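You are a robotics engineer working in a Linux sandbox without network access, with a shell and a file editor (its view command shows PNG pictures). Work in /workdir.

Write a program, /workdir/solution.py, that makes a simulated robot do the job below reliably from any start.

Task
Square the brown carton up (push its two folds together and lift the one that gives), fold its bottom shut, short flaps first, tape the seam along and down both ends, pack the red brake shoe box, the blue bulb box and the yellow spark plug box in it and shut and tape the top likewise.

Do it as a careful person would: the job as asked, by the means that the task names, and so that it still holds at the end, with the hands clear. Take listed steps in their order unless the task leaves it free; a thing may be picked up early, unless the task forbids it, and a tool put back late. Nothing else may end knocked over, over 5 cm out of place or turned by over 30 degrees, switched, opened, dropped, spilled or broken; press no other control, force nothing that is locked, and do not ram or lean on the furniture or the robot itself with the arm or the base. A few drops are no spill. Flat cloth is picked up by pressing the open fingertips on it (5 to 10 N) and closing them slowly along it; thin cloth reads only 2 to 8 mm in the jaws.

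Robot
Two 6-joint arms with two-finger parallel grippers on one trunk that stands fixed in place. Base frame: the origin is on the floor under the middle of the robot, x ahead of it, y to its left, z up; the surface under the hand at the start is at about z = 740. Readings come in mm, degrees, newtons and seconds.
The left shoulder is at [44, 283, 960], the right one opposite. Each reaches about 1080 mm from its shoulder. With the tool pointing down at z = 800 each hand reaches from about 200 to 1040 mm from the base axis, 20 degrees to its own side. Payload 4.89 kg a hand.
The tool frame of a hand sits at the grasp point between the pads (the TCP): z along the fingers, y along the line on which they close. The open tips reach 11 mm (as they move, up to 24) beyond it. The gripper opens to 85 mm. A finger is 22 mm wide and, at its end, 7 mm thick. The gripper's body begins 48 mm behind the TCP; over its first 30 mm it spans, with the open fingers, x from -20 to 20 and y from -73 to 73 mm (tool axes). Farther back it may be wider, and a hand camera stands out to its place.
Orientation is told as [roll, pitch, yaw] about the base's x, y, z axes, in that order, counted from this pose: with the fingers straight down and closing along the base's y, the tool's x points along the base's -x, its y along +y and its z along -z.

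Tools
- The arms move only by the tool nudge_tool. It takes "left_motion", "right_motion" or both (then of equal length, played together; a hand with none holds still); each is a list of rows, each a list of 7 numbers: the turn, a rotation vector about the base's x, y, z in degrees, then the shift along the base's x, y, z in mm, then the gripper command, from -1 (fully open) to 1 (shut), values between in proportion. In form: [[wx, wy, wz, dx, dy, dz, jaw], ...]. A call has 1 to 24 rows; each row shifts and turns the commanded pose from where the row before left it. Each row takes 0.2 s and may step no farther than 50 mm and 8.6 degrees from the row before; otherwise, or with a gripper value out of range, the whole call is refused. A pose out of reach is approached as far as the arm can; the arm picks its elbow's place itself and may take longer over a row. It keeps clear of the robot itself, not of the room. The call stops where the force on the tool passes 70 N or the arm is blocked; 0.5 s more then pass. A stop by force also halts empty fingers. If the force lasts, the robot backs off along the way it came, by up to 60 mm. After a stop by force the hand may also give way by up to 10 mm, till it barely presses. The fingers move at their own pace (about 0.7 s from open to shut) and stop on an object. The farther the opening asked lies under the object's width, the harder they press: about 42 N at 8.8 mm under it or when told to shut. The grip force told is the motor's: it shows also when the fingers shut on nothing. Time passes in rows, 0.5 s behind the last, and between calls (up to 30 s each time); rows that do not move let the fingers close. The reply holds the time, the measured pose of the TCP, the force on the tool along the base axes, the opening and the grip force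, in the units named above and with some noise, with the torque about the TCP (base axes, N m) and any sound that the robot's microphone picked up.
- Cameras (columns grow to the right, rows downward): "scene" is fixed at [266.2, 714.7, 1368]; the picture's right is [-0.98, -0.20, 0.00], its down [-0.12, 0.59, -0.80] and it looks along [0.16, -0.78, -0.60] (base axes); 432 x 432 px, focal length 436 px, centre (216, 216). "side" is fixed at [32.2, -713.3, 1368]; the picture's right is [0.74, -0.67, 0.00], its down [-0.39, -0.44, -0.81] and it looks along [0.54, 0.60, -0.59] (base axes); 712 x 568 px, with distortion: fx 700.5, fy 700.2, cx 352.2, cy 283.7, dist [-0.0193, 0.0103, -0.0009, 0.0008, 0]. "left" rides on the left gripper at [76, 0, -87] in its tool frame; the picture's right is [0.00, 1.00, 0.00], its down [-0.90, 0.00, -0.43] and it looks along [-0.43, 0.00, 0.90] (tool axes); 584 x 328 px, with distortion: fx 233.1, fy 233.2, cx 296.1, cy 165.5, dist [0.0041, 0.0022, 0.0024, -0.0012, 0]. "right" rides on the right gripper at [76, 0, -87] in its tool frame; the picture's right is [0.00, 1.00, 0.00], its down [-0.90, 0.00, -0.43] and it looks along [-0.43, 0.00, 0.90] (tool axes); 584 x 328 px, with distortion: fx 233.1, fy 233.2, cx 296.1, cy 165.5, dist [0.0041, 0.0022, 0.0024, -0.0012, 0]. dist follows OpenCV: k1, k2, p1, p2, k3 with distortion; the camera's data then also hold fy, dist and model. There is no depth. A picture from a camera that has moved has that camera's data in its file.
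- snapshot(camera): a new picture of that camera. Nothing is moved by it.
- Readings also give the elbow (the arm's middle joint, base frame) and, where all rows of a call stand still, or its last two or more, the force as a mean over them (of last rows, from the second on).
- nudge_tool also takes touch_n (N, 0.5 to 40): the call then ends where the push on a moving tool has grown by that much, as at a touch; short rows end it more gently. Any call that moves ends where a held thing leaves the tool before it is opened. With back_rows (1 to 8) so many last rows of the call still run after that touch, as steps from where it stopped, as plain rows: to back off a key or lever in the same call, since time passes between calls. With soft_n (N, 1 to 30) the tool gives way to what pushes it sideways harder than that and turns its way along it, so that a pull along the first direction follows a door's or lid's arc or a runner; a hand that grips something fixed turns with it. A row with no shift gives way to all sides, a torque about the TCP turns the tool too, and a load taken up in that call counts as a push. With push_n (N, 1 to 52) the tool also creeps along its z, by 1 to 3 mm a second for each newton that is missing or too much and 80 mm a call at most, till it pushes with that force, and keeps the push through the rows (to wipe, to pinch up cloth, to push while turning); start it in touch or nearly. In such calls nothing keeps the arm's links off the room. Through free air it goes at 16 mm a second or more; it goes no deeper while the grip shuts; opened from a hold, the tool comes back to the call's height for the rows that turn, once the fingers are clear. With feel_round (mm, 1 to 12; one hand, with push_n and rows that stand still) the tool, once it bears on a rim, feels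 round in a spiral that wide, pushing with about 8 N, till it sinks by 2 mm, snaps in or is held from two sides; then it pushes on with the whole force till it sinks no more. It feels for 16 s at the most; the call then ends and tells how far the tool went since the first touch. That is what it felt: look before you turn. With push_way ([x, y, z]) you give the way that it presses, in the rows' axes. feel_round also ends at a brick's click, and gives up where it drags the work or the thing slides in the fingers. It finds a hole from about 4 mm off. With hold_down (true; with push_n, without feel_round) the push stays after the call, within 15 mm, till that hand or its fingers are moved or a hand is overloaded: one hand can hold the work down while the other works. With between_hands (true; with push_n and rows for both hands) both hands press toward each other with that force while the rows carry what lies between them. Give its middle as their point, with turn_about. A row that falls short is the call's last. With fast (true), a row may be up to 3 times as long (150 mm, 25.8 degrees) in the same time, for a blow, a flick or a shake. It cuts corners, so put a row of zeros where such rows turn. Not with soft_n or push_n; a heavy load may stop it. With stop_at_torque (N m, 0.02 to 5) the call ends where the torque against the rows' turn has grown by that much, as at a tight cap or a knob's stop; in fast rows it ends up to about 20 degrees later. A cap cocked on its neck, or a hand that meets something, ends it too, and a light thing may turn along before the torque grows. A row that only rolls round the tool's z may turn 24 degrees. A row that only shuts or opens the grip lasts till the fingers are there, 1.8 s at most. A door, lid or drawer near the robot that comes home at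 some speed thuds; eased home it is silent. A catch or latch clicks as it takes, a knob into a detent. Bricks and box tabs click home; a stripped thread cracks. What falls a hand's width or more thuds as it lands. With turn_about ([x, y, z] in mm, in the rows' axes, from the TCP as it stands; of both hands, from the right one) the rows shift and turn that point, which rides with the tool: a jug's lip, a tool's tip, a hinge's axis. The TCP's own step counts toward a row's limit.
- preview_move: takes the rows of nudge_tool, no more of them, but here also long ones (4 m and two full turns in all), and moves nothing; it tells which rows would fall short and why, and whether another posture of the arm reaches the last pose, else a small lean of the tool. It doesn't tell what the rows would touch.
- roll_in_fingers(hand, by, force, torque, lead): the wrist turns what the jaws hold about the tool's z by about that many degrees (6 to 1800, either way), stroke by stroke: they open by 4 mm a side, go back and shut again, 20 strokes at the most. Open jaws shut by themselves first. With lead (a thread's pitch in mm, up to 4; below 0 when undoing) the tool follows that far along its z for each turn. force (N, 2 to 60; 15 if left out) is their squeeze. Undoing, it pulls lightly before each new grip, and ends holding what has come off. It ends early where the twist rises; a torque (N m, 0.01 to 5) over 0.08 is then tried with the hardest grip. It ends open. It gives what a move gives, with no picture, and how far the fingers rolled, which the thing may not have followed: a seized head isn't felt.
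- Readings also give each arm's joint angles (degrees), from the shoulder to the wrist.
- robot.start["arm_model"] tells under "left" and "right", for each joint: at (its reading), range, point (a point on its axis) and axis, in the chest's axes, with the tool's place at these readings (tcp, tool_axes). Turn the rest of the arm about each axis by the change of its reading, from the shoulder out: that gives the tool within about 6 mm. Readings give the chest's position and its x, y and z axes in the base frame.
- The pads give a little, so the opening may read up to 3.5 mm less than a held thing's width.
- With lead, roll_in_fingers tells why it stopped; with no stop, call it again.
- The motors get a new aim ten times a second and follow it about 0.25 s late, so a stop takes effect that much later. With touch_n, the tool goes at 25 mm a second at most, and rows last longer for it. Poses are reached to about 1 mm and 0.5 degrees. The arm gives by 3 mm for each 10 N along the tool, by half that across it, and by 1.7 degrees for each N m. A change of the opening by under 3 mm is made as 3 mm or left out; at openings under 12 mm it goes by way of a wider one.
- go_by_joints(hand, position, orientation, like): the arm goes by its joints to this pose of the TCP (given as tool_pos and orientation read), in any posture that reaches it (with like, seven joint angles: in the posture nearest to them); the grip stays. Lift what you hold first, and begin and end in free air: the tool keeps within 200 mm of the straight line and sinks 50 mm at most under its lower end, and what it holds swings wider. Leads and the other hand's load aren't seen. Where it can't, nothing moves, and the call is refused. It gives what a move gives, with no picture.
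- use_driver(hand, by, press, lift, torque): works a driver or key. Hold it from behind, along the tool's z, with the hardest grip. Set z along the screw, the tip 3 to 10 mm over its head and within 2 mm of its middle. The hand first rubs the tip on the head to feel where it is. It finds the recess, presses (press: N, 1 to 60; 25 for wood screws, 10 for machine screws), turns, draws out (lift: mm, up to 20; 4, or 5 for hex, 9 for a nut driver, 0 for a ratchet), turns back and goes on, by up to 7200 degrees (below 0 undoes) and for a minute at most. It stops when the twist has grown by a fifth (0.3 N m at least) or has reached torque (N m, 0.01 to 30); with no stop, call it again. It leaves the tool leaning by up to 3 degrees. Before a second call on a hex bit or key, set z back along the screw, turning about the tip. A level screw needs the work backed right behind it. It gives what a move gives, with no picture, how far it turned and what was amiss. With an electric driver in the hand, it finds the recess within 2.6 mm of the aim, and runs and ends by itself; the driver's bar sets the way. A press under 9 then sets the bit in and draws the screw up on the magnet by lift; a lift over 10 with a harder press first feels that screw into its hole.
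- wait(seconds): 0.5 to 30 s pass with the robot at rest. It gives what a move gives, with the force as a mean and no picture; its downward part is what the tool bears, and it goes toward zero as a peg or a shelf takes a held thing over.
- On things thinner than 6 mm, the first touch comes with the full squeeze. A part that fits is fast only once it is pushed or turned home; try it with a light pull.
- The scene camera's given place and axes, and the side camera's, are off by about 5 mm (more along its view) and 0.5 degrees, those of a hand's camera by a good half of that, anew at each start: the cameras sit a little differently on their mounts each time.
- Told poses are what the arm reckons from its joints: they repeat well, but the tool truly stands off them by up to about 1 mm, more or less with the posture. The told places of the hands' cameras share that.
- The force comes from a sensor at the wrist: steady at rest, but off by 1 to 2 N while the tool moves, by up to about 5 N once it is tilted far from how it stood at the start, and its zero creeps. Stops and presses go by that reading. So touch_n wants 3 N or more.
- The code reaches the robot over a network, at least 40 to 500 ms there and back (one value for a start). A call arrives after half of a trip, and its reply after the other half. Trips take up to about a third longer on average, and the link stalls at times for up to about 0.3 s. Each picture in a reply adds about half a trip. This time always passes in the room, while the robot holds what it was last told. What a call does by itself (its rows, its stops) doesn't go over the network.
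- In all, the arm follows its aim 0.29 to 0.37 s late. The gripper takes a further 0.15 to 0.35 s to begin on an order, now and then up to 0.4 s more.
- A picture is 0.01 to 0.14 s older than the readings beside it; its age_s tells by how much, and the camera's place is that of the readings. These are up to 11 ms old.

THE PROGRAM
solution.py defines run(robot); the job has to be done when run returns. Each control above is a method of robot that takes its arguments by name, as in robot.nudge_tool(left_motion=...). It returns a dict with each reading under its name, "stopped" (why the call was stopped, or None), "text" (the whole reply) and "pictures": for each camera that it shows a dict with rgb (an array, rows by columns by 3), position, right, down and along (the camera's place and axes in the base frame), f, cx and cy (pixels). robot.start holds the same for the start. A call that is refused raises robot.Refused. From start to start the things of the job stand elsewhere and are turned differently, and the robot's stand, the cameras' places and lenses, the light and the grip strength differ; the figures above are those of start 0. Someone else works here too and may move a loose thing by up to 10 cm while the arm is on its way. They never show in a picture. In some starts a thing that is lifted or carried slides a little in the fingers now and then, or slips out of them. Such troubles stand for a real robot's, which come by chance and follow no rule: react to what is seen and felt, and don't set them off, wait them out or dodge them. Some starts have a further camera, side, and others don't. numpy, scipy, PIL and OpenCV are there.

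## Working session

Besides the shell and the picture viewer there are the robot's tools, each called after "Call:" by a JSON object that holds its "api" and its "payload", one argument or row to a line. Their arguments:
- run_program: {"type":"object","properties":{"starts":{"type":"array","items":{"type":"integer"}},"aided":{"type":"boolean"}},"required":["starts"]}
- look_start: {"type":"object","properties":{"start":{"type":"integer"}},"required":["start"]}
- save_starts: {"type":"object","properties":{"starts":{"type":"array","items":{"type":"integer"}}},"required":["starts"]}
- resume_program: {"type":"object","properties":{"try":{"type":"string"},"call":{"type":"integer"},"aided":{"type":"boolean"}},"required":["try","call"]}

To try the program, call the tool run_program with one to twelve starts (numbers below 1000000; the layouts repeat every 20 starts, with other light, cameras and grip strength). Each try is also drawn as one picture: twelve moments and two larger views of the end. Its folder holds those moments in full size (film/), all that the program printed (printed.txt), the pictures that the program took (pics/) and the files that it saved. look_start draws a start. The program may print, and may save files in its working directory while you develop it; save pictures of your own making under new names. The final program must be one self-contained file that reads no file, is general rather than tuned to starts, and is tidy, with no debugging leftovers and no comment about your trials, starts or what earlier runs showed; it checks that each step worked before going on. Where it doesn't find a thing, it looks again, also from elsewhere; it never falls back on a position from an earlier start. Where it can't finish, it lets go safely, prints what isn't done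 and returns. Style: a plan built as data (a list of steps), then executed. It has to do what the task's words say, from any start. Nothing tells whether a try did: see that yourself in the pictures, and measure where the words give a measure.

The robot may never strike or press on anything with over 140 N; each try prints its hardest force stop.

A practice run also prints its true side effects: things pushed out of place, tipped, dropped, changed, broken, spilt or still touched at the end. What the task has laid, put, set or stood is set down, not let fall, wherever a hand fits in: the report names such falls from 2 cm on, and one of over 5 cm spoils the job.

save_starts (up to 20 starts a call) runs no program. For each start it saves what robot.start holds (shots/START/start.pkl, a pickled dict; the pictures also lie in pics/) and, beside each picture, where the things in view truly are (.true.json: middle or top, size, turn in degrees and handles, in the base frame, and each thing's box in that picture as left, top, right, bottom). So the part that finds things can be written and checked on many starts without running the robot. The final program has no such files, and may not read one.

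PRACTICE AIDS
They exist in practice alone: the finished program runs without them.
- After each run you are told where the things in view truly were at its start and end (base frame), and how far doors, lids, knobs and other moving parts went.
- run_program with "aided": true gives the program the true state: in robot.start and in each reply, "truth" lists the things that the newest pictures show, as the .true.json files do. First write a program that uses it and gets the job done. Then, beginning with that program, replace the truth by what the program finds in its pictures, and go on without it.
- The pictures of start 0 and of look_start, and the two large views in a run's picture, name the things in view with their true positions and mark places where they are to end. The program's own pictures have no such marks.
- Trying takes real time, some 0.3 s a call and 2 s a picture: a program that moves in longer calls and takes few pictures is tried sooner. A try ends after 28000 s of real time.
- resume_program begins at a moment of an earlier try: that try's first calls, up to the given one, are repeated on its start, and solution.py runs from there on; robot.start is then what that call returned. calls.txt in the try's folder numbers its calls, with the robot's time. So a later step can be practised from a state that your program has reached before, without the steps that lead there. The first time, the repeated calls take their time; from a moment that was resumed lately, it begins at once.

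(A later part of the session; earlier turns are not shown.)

Call:
{"api": "run_program", "payload": {
  "starts": [36,30,25,31],
  "aided": true
}}

```text
start 36: the program ran to its end; ended at 405 s after 192 calls; force stops 0; side effects: none; picture: runs/055_start36/film.png
truly, at the start (base frame, mm): brown carton middle [421.0, -77.0, 742.0], turned 4.0 degrees; red brake shoe box middle [537.0, 354.0, 776.0], turned -9.0 degrees; brown carton inside top [424.0, -121.0, 828.0], turned 4.0 degrees; blue bulb box middle [518.0, 266.0, 780.0], turned -12.0 degrees; yellow spark plug box middle [500.0, 183.0, 771.0], turned -16.0 degrees; carton leaflet middle [844.0, -237.0, 873.0], turned -101.0 degrees; brown carton right bottom flap middle [632.0, -153.0, 745.0], turned to -0.0 degrees (shut 90.0, open 0.0); brown carton back bottom flap middle [597.0, -159.0, 752.0], turned to 0.0 degrees (shut 90.0, open 0.0); spares board middle [518.0, 266.0, 749.0], turned -12.0 degrees; brown carton back wall middle [591.0, -65.0, 752.0], turned to 178.0 degrees (shut 90.0, open 0.0); brown carton back top flap middle [584.0, 28.0, 752.0], turned to 0.0 degrees (shut 90.0, open 0.0); brown carton front top flap middle [415.0, 17.0, 742.0], turned to 0.0 degrees (shut 90.0, open 0.0); brown carton left top flap middle [380.0, 11.0, 749.0], turned to 0.0 degrees (shut 90.0, open 0.0); brown carton front bottom flap middle [427.0, -170.0, 742.0], turned to 0.0 degrees (shut 90.0, open 0.0); brown carton left bottom flap middle [392.0, -169.0, 749.0], turned to 0.0 degrees (shut 90.0, open 0.0); red tape gun middle [427.0, -499.0, 769.0], turned -4.0 degrees
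truly, at the end (base frame, mm): brown carton middle [369.0, -152.0, 876.0], turned -122.0 degrees; red brake shoe box middle [538.0, 354.0, 776.0], turned -9.0 degrees; brown carton inside top [442.0, -198.0, 921.0], turned -122.0 degrees; blue bulb box middle [518.0, 266.0, 780.0], turned -12.0 degrees; yellow spark plug box middle [500.0, 183.0, 771.0], turned -16.0 degrees; brown carton right bottom flap middle [400.0, -268.0, 922.0], turned to 91.2 degrees (shut 90.0, open 0.0); brown carton left bottom flap middle [481.0, -133.0, 923.0], turned to 90.3 degrees (shut 90.0, open 0.0); brown carton right wall middle [375.0, -304.0, 876.0], turned to 87.7 degrees (shut 90.0, open 0.0); brown carton left wall middle [505.0, -97.0, 876.0], turned to 87.7 degrees (shut 90.0, open 0.0); brown carton back bottom flap middle [475.0, -226.0, 927.0], turned to 90.3 degrees (shut 90.0, open 0.0); brown carton front bottom flap middle [405.0, -175.0, 927.0], turned to 90.3 degrees (shut 90.0, open 0.0); brown carton back wall middle [512.0, -249.0, 876.0], turned to 92.3 degrees (shut 90.0, open 0.0); brown carton right top flap middle [375.0, -304.0, 787.0], turned to -0.0 degrees (shut 90.0, open 0.0); brown carton left top flap middle [505.0, -98.0, 787.0], turned to 1.2 degrees (shut 90.0, open 0.0); brown carton back top flap middle [511.0, -249.0, 783.0], turned to 1.6 degrees (shut 90.0, open 0.0); brown carton front top flap middle [368.0, -151.0, 783.0], turned to -0.9 degrees (shut 90.0, open 0.0)
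truly, parts that move: brown carton right bottom flap turns from 90 (shut) to 0 (open) degrees: -0 at the start, -0 to 152.4 on the way, 91.2 at the end; brown carton back bottom flap turns from 90 (shut) to 0 (open) degrees: 0 at the start, 0 to 90.4 on the way, 90.3 at the end; brown carton back wall turns from 90 (shut) to 0 (open) degrees: 178 at the start, 66.5 to 178 on the way, 92.3 at the end; brown carton back top flap turns from 90 (shut) to 0 (open) degrees: 0 at the start, 0 to 1.9 on the way, 1.6 at the end; brown carton front top flap turns from 90 (shut) to 0 (open) degrees: 0 at the start, -1.1 to 1 on the way, -0.9 at the end; brown carton left top flap turns from 90 (shut) to 0 (open) degrees: 0 at the start, 0 to 1.4 on the way, 1.2 at the end; brown carton front bottom flap turns from 90 (shut) to 0 (open) degrees: 0 at the start, 0 to 90.4 on the way, 90.3 at the end; brown carton left bottom flap turns from 90 (shut) to 0 (open) degrees: 0 at the start, 0 to 148.6 on the way, 90.3 at the end
[192 403s] all done

start 30: the program ran to its end; ended at 347 s after 168 calls; force stops 0; side effects: spares carton back bottom is still touched; spares carton front bottom is still touched; picture: runs/055_start30/film.png
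truly, at the start (base frame, mm): brown carton middle [410.0, -176.0, 742.0], turned -98.0 degrees; red brake shoe box middle [413.0, 58.0, 776.0], turned -143.0 degrees; brown carton inside top [366.0, -170.0, 828.0], turned -98.0 degrees; blue bulb box middle [364.0, 133.0, 780.0], turned -147.0 degrees; yellow spark plug box middle [318.0, 204.0, 771.0], turned -150.0 degrees; brown carton back top flap middle [479.0, -358.0, 752.0], turned to 0.0 degrees (shut 90.0, open 0.0); brown carton front top flap middle [503.0, -190.0, 742.0], turned to 0.0 degrees (shut 90.0, open 0.0); brown carton right top flap middle [470.0, -392.0, 745.0], turned to -0.0 degrees (shut 90.0, open 0.0); brown carton left top flap middle [504.0, -155.0, 749.0], turned to 0.0 degrees (shut 90.0, open 0.0); brown carton back wall middle [386.0, -344.0, 752.0], turned to 178.0 degrees (shut 90.0, open 0.0); brown carton right wall middle [381.0, -379.0, 745.0], turned to 2.0 degrees (shut 90.0, open 0.0); brown carton left wall middle [416.0, -141.0, 749.0], turned to 2.0 degrees (shut 90.0, open 0.0); spares board middle [364.0, 133.0, 749.0], turned -147.0 degrees; carton leaflet middle [810.0, -202.0, 873.0], turned -78.0 degrees; water tub middle [766.0, 200.0, 767.0], turned -90.0 degrees; brown carton back bottom flap middle [293.0, -331.0, 752.0], turned to 0.0 degrees (shut 90.0, open 0.0)
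truly, at the end (base frame, mm): brown carton middle [336.0, -215.0, 876.0], turned -120.0 degrees; red brake shoe box middle [413.0, 58.0, 776.0], turned -143.0 degrees; brown carton inside top [411.0, -259.0, 921.0], turned -120.0 degrees; blue bulb box middle [364.0, 133.0, 780.0], turned -147.0 degrees; brown carton right bottom flap middle [371.0, -331.0, 923.0], turned to 90.0 degrees (shut 90.0, open 0.0); brown carton right wall middle [348.0, -367.0, 876.0], turned to 87.7 degrees (shut 90.0, open 0.0); brown carton back bottom flap middle [445.0, -287.0, 927.0], turned to 90.3 degrees (shut 90.0, open 0.0); brown carton front bottom flap middle [373.0, -237.0, 927.0], turned to 90.3 degrees (shut 90.0, open 0.0); brown carton back wall middle [482.0, -308.0, 876.0], turned to 92.3 degrees (shut 90.0, open 0.0); brown carton left bottom flap middle [447.0, -193.0, 923.0], turned to 90.0 degrees (shut 90.0, open 0.0); brown carton right top flap middle [348.0, -367.0, 786.0], turned to -0.0 degrees (shut 90.0, open 0.0); brown carton back top flap middle [482.0, -308.0, 783.0], turned to 1.0 degrees (shut 90.0, open 0.0); brown carton front top flap middle [336.0, -216.0, 783.0], turned to 0.9 degrees (shut 90.0, open 0.0); brown carton left wall middle [470.0, -157.0, 876.0], turned to 87.7 degrees (shut 90.0, open 0.0); brown carton left top flap middle [471.0, -157.0, 787.0], turned to 0.0 degrees (shut 90.0, open 0.0); red tape gun middle [232.0, -708.0, 781.0], turned -28.0 degrees
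truly, parts that move: brown carton back top flap turns from 90 (shut) to 0 (open) degrees: 0 at the start, -0.4 to 1.3 on the way, 1 at the end; brown carton front top flap turns from 90 (shut) to 0 (open) degrees: 0 at the start, 0 to 1.3 on the way, 0.9 at the end; brown carton right top flap turns from 90 (shut) to 0 (open) degrees: -0 at the start, -0 to -0 on the way, -0 at the end; brown carton left top flap turns from 90 (shut) to 0 (open) degrees: 0 at the start, 0 to 0 on the way, 0 at the end; brown carton back wall turns from 90 (shut) to 0 (open) degrees: 178 at the start, 45 to 178 on the way, 92.3 at the end; brown carton right wall turns from 90 (shut) to 0 (open) degrees: 2 at the start, 2 to 135 on the way, 87.7 at the end; brown carton left wall turns from 90 (shut) to 0 (open) degrees: 2 at the start, 2 to 135 on the way, 87.7 at the end; brown carton back bottom flap turns from 90 (shut) to 0 (open) degrees: 0 at the start, 0 to 90.3 on the way, 90.3 at the end
[106 243s] TROUBLE tape (0,) a move was stopped: stopped in row 1 (right hand): the held thing left the tool; the commanded pose is now the measured one
[135 294s] TROUBLE tape (0,) the tape gun was not found
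[167 346s] TROUBLE tape (0,) the tape gun was not found
Traceback (most recent call last):
  File "solution.py", line 1866, in steps
    if not job.do(*entry): job.say('GAVE UP at',k,brief=True); break
           ~~~~~~^^^^^^^^
  File "solution.py", line 1291, in do
    trouble = self.attempt(step, *details)
  File "solution.py", line 1776, in attempt
    if s.troubles>=s.most or s.read['t']>1300: raise KeyError('enough')
                                               ^^^^^^^^^^^^^^^^^^^^^^^^
KeyError: 'enough'

start 25: the program ran to its end; ended at 361 s after 174 calls; force stops 0; side effects: none; picture: runs/055_start25/film.png
truly, at the start (base frame, mm): red brake shoe box middle [398.0, 85.0, 776.0], turned 126.0 degrees; brown carton inside top [386.0, -165.0, 828.0], turned -90.0 degrees; blue bulb box middle [474.0, 133.0, 780.0], turned 122.0 degrees; yellow spark plug box middle [546.0, 178.0, 771.0], turned 119.0 degrees; spares board middle [474.0, 133.0, 749.0], turned 122.0 degrees; water tub middle [816.0, 250.0, 767.0], turned -90.0 degrees; brown carton back top flap middle [525.0, -335.0, 752.0], turned to 0.0 degrees (shut 90.0, open 0.0); brown carton right top flap middle [521.0, -370.0, 745.0], turned to -0.0 degrees (shut 90.0, open 0.0); carton leaflet middle [886.0, -250.0, 873.0], turned -90.0 degrees; brown carton back wall middle [431.0, -335.0, 752.0], turned to 178.0 degrees (shut 90.0, open 0.0); brown carton front top flap middle [525.0, -165.0, 742.0], turned to 0.0 degrees (shut 90.0, open 0.0); brown carton right wall middle [431.0, -370.0, 745.0], turned to 2.0 degrees (shut 90.0, open 0.0); brown carton left top flap middle [521.0, -130.0, 749.0], turned to 0.0 degrees (shut 90.0, open 0.0); brown carton left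 wall middle [431.0, -130.0, 749.0], turned to 2.0 degrees (shut 90.0, open 0.0); brown carton back bottom flap middle [337.0, -335.0, 752.0], turned to 0.0 degrees (shut 90.0, open 0.0); red tape gun middle [461.0, -589.0, 769.0], turned 0.0 degrees
truly, at the end (base frame, mm): brown carton middle [382.0, -149.0, 876.0], turned -123.0 degrees; red brake shoe box middle [398.0, 85.0, 776.0], turned 126.0 degrees; brown carton inside top [455.0, -196.0, 921.0], turned -123.0 degrees; blue bulb box middle [474.0, 133.0, 780.0], turned 122.0 degrees; yellow spark plug box middle [546.0, 178.0, 771.0], turned 119.0 degrees; brown carton right bottom flap middle [412.0, -265.0, 923.0], turned to 90.0 degrees (shut 90.0, open 0.0); brown carton left bottom flap middle [495.0, -132.0, 923.0], turned to 90.0 degrees (shut 90.0, open 0.0); brown carton left wall middle [520.0, -96.0, 876.0], turned to 88.1 degrees (shut 90.0, open 0.0); brown carton right wall middle [387.0, -300.0, 876.0], turned to 88.1 degrees (shut 90.0, open 0.0); brown carton back bottom flap middle [489.0, -225.0, 927.0], turned to 90.3 degrees (shut 90.0, open 0.0); brown carton front bottom flap middle [418.0, -172.0, 927.0], turned to 90.3 degrees (shut 90.0, open 0.0); brown carton back wall middle [525.0, -248.0, 876.0], turned to 91.9 degrees (shut 90.0, open 0.0); brown carton left top flap middle [520.0, -96.0, 787.0], turned to -0.0 degrees (shut 90.0, open 0.0); brown carton right top flap middle [387.0, -300.0, 787.0], turned to -0.0 degrees (shut 90.0, open 0.0); brown carton back top flap middle [524.0, -247.0, 783.0], turned to 1.8 degrees (shut 90.0, open 0.0); brown carton front top flap middle [382.0, -148.0, 783.0], turned to -0.6 degrees (shut 90.0, open 0.0)
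truly, parts that move: brown carton back top flap turns from 90 (shut) to 0 (open) degrees: 0 at the start, -0.2 to 2.5 on the way, 1.8 at the end; brown carton right top flap turns from 90 (shut) to 0 (open) degrees: -0 at the start, -0 to -0 on the way, -0 at the end; brown carton back wall turns from 90 (shut) to 0 (open) degrees: 178 at the start, 45 to 178 on the way, 91.9 at the end; brown carton front top flap turns from 90 (shut) to 0 (open) degrees: 0 at the start, -1.3 to 0.8 on the way, -0.6 at the end; brown carton right wall turns from 90 (shut) to 0 (open) degrees: 2 at the start, 2 to 135 on the way, 88.1 at the end; brown carton left top flap turns from 90 (shut) to 0 (open) degrees: 0 at the start, 0 to 0 on the way, -0 at the end; brown carton left wall turns from 90 (shut) to 0 (open) degrees: 2 at the start, 2 to 135 on the way, 88.1 at the end; brown carton back bottom flap turns from 90 (shut) to 0 (open) degrees: 0 at the start, 0 to 90.3 on the way, 90.3 at the end
[174 360s] all done

start 31: the program ran to its end; ended at 368 s after 197 calls; force stops 0; side effects: none; picture: runs/055_start31/film.png
truly, at the start (base frame, mm): brown carton middle [381.0, -140.0, 742.0], turned -92.0 degrees; red brake shoe box middle [464.0, 116.0, 776.0], turned -87.0 degrees; brown carton inside top [337.0, -139.0, 828.0], turned -92.0 degrees; blue bulb box middle [374.0, 116.0, 780.0], turned -91.0 degrees; yellow spark plug box middle [289.0, 117.0, 771.0], turned -94.0 degrees; brown carton back top flap middle [470.0, -313.0, 752.0], turned to 0.0 degrees (shut 90.0, open 0.0); carton leaflet middle [767.0, -201.0, 873.0], turned -99.0 degrees; brown carton right top flap middle [465.0, -348.0, 745.0], turned to -0.0 degrees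 (shut 90.0, open 0.0); brown carton front top flap middle [475.0, -143.0, 742.0], turned to 0.0 degrees (shut 90.0, open 0.0); brown carton left top flap middle [472.0, -108.0, 749.0], turned to 0.0 degrees (shut 90.0, open 0.0); brown carton back wall middle [376.0, -310.0, 752.0], turned to 178.0 degrees (shut 90.0, open 0.0); brown carton right wall middle [375.0, -345.0, 745.0], turned to 2.0 degrees (shut 90.0, open 0.0); brown carton left wall middle [382.0, -105.0, 749.0], turned to 2.0 degrees (shut 90.0, open 0.0); brown carton back bottom flap middle [282.0, -307.0, 752.0], turned to 0.0 degrees (shut 90.0, open 0.0); brown carton right bottom flap middle [285.0, -342.0, 745.0], turned to -0.0 degrees (shut 90.0, open 0.0); spares board middle [374.0, 116.0, 749.0], turned -91.0 degrees
truly, at the end (base frame, mm): brown carton middle [344.0, -179.0, 876.0], turned -122.0 degrees; red brake shoe box middle [464.0, 116.0, 776.0], turned -87.0 degrees; brown carton inside top [417.0, -226.0, 921.0], turned -122.0 degrees; blue bulb box middle [374.0, 116.0, 780.0], turned -91.0 degrees; yellow spark plug box middle [289.0, 117.0, 771.0], turned -94.0 degrees; brown carton left bottom flap middle [456.0, -161.0, 923.0], turned to 90.0 degrees (shut 90.0, open 0.0); brown carton right bottom flap middle [374.0, -296.0, 923.0], turned to 90.0 degrees (shut 90.0, open 0.0); brown carton left wall middle [481.0, -126.0, 876.0], turned to 87.7 degrees (shut 90.0, open 0.0); brown carton right wall middle [350.0, -331.0, 876.0], turned to 87.7 degrees (shut 90.0, open 0.0); brown carton front bottom flap middle [380.0, -202.0, 927.0], turned to 90.3 degrees (shut 90.0, open 0.0); brown carton back bottom flap middle [450.0, -255.0, 927.0], turned to 90.3 degrees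 (shut 90.0, open 0.0); brown carton back wall middle [487.0, -278.0, 876.0], turned to 92.3 degrees (shut 90.0, open 0.0); brown carton right top flap middle [350.0, -331.0, 787.0], turned to -0.0 degrees (shut 90.0, open 0.0); brown carton left top flap middle [481.0, -126.0, 787.0], turned to -0.0 degrees (shut 90.0, open 0.0); brown carton front top flap middle [344.0, -179.0, 783.0], turned to 0.5 degrees (shut 90.0, open 0.0); brown carton back top flap middle [486.0, -277.0, 783.0], turned to 1.6 degrees (shut 90.0, open 0.0)
truly, parts that move: brown carton back top flap turns from 90 (shut) to 0 (open) degrees: 0 at the start, -0.1 to 2.1 on the way, 1.6 at the end; brown carton right top flap turns from 90 (shut) to 0 (open) degrees: -0 at the start, -0 to -0 on the way, -0 at the end; brown carton front top flap turns from 90 (shut) to 0 (open) degrees: 0 at the start, -0.1 to 1.2 on the way, 0.5 at the end; brown carton left top flap turns from 90 (shut) to 0 (open) degrees: 0 at the start, 0 to 0 on the way, -0 at the end; brown carton back wall turns from 90 (shut) to 0 (open) degrees: 178 at the start, 45 to 178 on the way, 92.3 at the end; brown carton right wall turns from 90 (shut) to 0 (open) degrees: 2 at the start, 2 to 135 on the way, 87.7 at the end; brown carton left wall turns from 90 (shut) to 0 (open) degrees: 2 at the start, 2 to 135 on the way, 87.7 at the end; brown carton back bottom flap turns from 90 (shut) to 0 (open) degrees: 0 at the start, 0 to 90.3 on the way, 90.3 at the end
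[197 367s] all done
```

```bash
cd /workdir; ls runs | tail -12; wc -l dev/*.py
```

```text
052_start26
052_start27
052_start28
052_start29
052_start30
052_start36
053_start29
054_start30
055_start25
055_start30
055_start31
055_start36
    41 dev/aid.py
   137 dev/aid2.py
   231 dev/core.py
    11 dev/crop.py
    81 dev/dry.py
    31 dev/e_over.py
    15 dev/e_tape.py
    39 dev/geo.py
   483 dev/job.py
    22 dev/ld.py
   117 dev/lib.py
    34 dev/lib0.py
    13 dev/mont.py
   210 dev/motion.py
    65 dev/paths.py
   181 dev/places.py
   210 dev/sight.py
    33 dev/stats.py
    11 dev/t_box.py
    13 dev/t_cal.py
    33 dev/t_carton.py
    21 dev/t_hold.py
    10 dev/t_map.py
    15 dev/t_place.py
    32 dev/t_see.py
    12 dev/t_sur.py
    23 dev/t_things.py
    12 dev/tab.py
   419 dev/things.py
    31 dev/x1.py
    16 dev/x2.py
    17 dev/x3.py
  2619 total
```

```bash
cd /workdir; cat runs/055_start30/log.txt | cut -c1-220 | tail -70; ls runs/055_start30 | head -80
```

```text
[18 37s]   fit leaflet () (814, -201, 12) q0.70 n35798 
[19 37s] s0 [410.0, -176.0, 742.0] -98.0 0 old 
[19 37s] == 1 square the carton up wall 84 {'nudge_tool': 48, 'snapshot': 25}
[23 58s]   fit carton (3,0,[0,0,0,0,0,0,0,0]) (408, -177, -97) q0.91 n11727 err [-1.9, -1.3] 1.2
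[28 67s]    OFF {'left': [15.2, 2.4], 'right': [14.4, 2.2]} {'left': [40.0, 34.0, 0.0, 107.0, 140.0, 92.0, -58.0], 'right': [-33.0, 10.0, 0.0, 153.0, 164.0, 92.0, -116.0]} None
[28 67s] squeeze [47.2, 48.9]
[40 102s] s1 [505.0, -276.0, 742.0] -94.0 0  bw90 lw90 rw90 bbf0 lbf0 rbf0 fbf0 btf0 ltf0 rtf0 ftf0
[40 102s] == 2 stand it bottom up wall 243 {'nudge_tool': 156, 'snapshot': 49, 'wait': 13}
[40 102s] carry (508, -283, -93) -90 -> (414, -264, -125) -90.0 45.0 room [16.6]
[45 122s]   fit carton (90,-90,[0,0,0,0,0,0,0,0]) (504, -279, -93) q0.92 n20760 err [-1.8, -1.2] 1.1
[48 129s] squeeze [24.0, 24.6]
[54 139s]   fit carton (90,-180,[0,0,0,0,0,0,0,0]) (416, -267, -126) q0.93 n21217 err [3.3, -2.6] -1.0
[55 139s] s2 [342.0, -214.0, 876.0] -125.0 90  bw90 lw90 rw90 bbf0 lbf0 rbf0 fbf0 btf0 ltf0 rtf0 ftf1
[55 139s] == 3 fold the short bottom flaps wall 329 {'nudge_tool': 225, 'snapshot': 61, 'wait': 16}
[59 145s]   fit carton (90,-180,[0,0,0,0,0,0,0,0]) (413, -264, -125) q0.90 n15844 err [-0.5, -0.0] -0.2
[68 168s]   fit carton (90,-180,[88,88,0,0,0,0,0,0]) (413, -265, -125) q0.91 n25179 err [-0.3, -0.9] 0.1
[68 168s]   fit carton (90,-180,[0,88,0,0,0,0,0,0]) (413, -264, 55) q0.81 n23305 err [0.1, 0.1] -0.0
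[68 168s]   fit carton (90,-180,[88,0,0,0,0,0,0,0]) (413, -264, -125) q0.81 n23290 err [0.3, -0.2] 0.1
[69 168s] s3 [342.0, -214.0, 876.0] -125.0 90  bw91 lw89 rw89 bbf0 lbf88 rbf89 fbf0 btf0 ltf0 rtf0 ftf1
[69 168s] == 4 fold the long bottom flaps wall 393 {'nudge_tool': 265, 'snapshot': 74, 'wait': 24}
[73 178s]   fit carton (90,-180,[88,88,0,0,0,0,0,0]) (415, -264, -125) q0.93 n20903 err [2.2, 0.4] 0.2
[83 201s]   fit carton (90,-180,[88,88,53,53,0,0,0,0]) (415, -265, 55) q0.91 n20009 err [1.2, 0.4] -0.0
[83 201s]   fit carton (90,-180,[88,88,0,53,0,0,0,0]) (415, -264, 55) q0.76 n17241 err [1.9, 1.5] -0.0
[83 201s]   fit carton (90,-180,[88,88,53,0,0,0,0,0]) (413, -267, -125) q0.76 n17220 err [-0.4, -1.9] 0.0
[84 201s] s4 [343.0, -214.0, 876.0] -125.0 90  bw91 lw89 rw89 bbf53 lbf88 rbf89 fbf53 btf0 ltf0 rtf0 ftf1
[84 201s] == 5 tape the bottom wall 469 {'nudge_tool': 314, 'snapshot': 89, 'wait': 34}
[87 206s]   fit carton (90,-180,[88,88,53,53,0,0,0,0]) (414, -262, -124) q0.92 n17747 err [0.2, 2.8] 0.7
[87 206s]   fit carton (90,-180,[90,90,90,90,0,0,0,0]) (412, -265, 56) q0.94 n15212 err [-1.4, -0.0] 1.0
[94 221s] held [-0.8, 0.2, -2.4]
[97 224s]   fit carton (90,-180,[90,90,90,90,0,0,0,0]) (414, -261, 57) q0.88 n28576 err [2.1, 2.5] 0.4
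[99 229s]   fit tape gun () (312, -681, 7) q0.86 n6125 err [-0.4, 0.9] 0.5
[101 234s]   touch right 0.0 [-1.2, 1.2, 2.0] 
[104 242s] heard thud
[105 242s] gun in hand [0.0, 0.0, 0.0] g0 30 N 0.1 true [72.9, 107.6, 231.6] w 23.2
[106 243s]    OFF {'right': [0.0, 0.0]} {'right': [-41.0, 6.0, 0.0, 101.0, 78.0, 118.0, -40.0]} stopped in row 1 (right hand): the held thing left the tool; the commanded pose is now the measured one
[106 243s] TROUBLE tape (0,) a move was stopped: stopped in row 1 (right hand): the held thing left the tool; the commanded pose is now the measured one
[107 243s] t106 [341.0, -213.0, 876.0] -123.0 90  bw92 lw88 rw88 bbf90 lbf90 rbf90 fbf90 btf0 ltf0 rtf0 ftf1
[109 246s]   touch right 0.0 [-0.2, 0.8, -0.6] 
[111 251s]   touch left 0.0 [1.0, 2.4, 2.3] 
[114 253s]   fit carton (90,-180,[88,88,53,53,0,0,0,0]) (414, -261, -123) q0.92 n12368 err [2.2, 3.0] -0.2
[114 253s]   fit carton (90,-180,[90,90,90,90,0,0,0,0]) (413, -262, -124) q0.94 n11008 err [1.3, 1.5] -0.8
[121 266s] held [0.3, 0.1, -1.9]
[124 270s]   fit carton (90,-180,[90,90,90,90,0,0,0,0]) (415, -258, -122) q0.89 n28624 err [nan, nan] 0.8
[126 275s]   fit tape gun () (773, -773, -34) q0.00 n0 err [622.9, -108.2] -15.3
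[135 294s]   fit tape gun () (167, -645, -53) q0.31 n1907 err [-1.8, -2.0] -29.6
[135 294s] TROUBLE tape (0,) the tape gun was not found
[136 294s] t135 [340.0, -214.0, 876.0] -123.0 90  bw92 lw88 rw88 bbf90 lbf90 rbf90 fbf90 btf0 ltf0 rtf0 ftf1
[139 302s]   touch left 0.0 [1.5, 2.0, 2.7] 
[140 303s]   touch right 0.0 [-0.4, 1.2, 0.0] 
[143 304s]   fit carton (90,-180,[88,88,53,53,0,0,0,0]) (409, -265, -121) q0.84 n9284 err [-1.5, -1.7] 0.5
[143 304s]   fit carton (90,-180,[90,90,90,90,0,0,0,0]) (410, -263, -121) q0.90 n7693 err [-0.2, 0.4] 0.7
[146 307s]   fit carton (90,-180,[88,88,53,53,0,0,0,0]) (411, -263, -121) q0.85 n8811 err [0.0, 0.2] 1.1
[146 307s]   fit carton (90,-180,[90,90,90,90,0,0,0,0]) (410, -265, -121) q0.92 n7346 err [-0.3, -1.2] 0.9
[153 319s] held [-0.2, 0.3, -2.2]
[156 322s]   fit carton (90,-180,[90,90,90,90,0,0,0,0]) (416, -263, 57) q0.85 n28139 err [7.2, -1.1] -3.4
[158 326s]   fit tape gun () (1015, -778, 73) q-0.11 n115 err [794.6, 24.2] -79.2
[167 346s]   fit tape gun () (165, -640, -58) q0.32 n1890 err [-2.2, -1.3] -29.6
[167 346s] TROUBLE tape (0,) the tape gun was not found
[168 346s] t167 [336.0, -215.0, 876.0] -120.0 90  bw92 lw88 rw88 bbf90 lbf90 rbf90 fbf90 btf1 ltf0 rtf0 ftf1
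[168 346s] Traceback (most recent call last):
  File "solution.py", line 1866, in steps
    if not job.do(*entry): job.say('GAVE UP at',k,brief=True); break
           ~~~~~~^^^^^^^^
  File "solution.py", line 1291, in do
    trouble = self.attempt(step, *details)
  File "solution.py", line 1776, in attempt
    if s.troubles>=s.most or s.read['t']>1300: raise KeyError('enough')
                                               ^^^^^^^^^^^^^^^^^^^^^^^^
KeyError: 'enough'

c003l.json
c003l.png
c004r.json
c004r.png
c007l.json
c007l.png
c008r.json
c008r.png
c013l.json
c013l.png
c014r.json
c014r.png
c017l.json
c017l.png
c018r.json
c018r.png
c022l.json
c022l.png
c023r.json
c023r.png
c044l.json
c044l.png
c045r.json
c045r.png
c053l.json
c053l.png
c054r.json
c054r.png
c058l.json
c058l.png
c059r.json
c059r.png
c067l.json
c067l.png
c068r.json
c068r.png
c072l.json
c072l.png
c073r.json
c073r.png
c082l.json
c082l.png
c083r.json
c083r.png
c086l.json
c086l.png
c087r.json
c087r.png
c096l.json
c096l.png
c097r.json
c097r.png
c099r.json
c099r.png
c105r.json
c105r.png
c113l.json
c113l.png
c114r.json
c114r.png
c123l.json
c123l.png
c124r.json
c124r.png
c126r.json
c126r.png
c128r.json
c128r.png
c130r.json
c130r.png
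c133r.json
c133r.png
c135r.json
c135r.png
c142l.json
c142l.png
c143r.json
c143r.png
c145l.json
c145l.png
```

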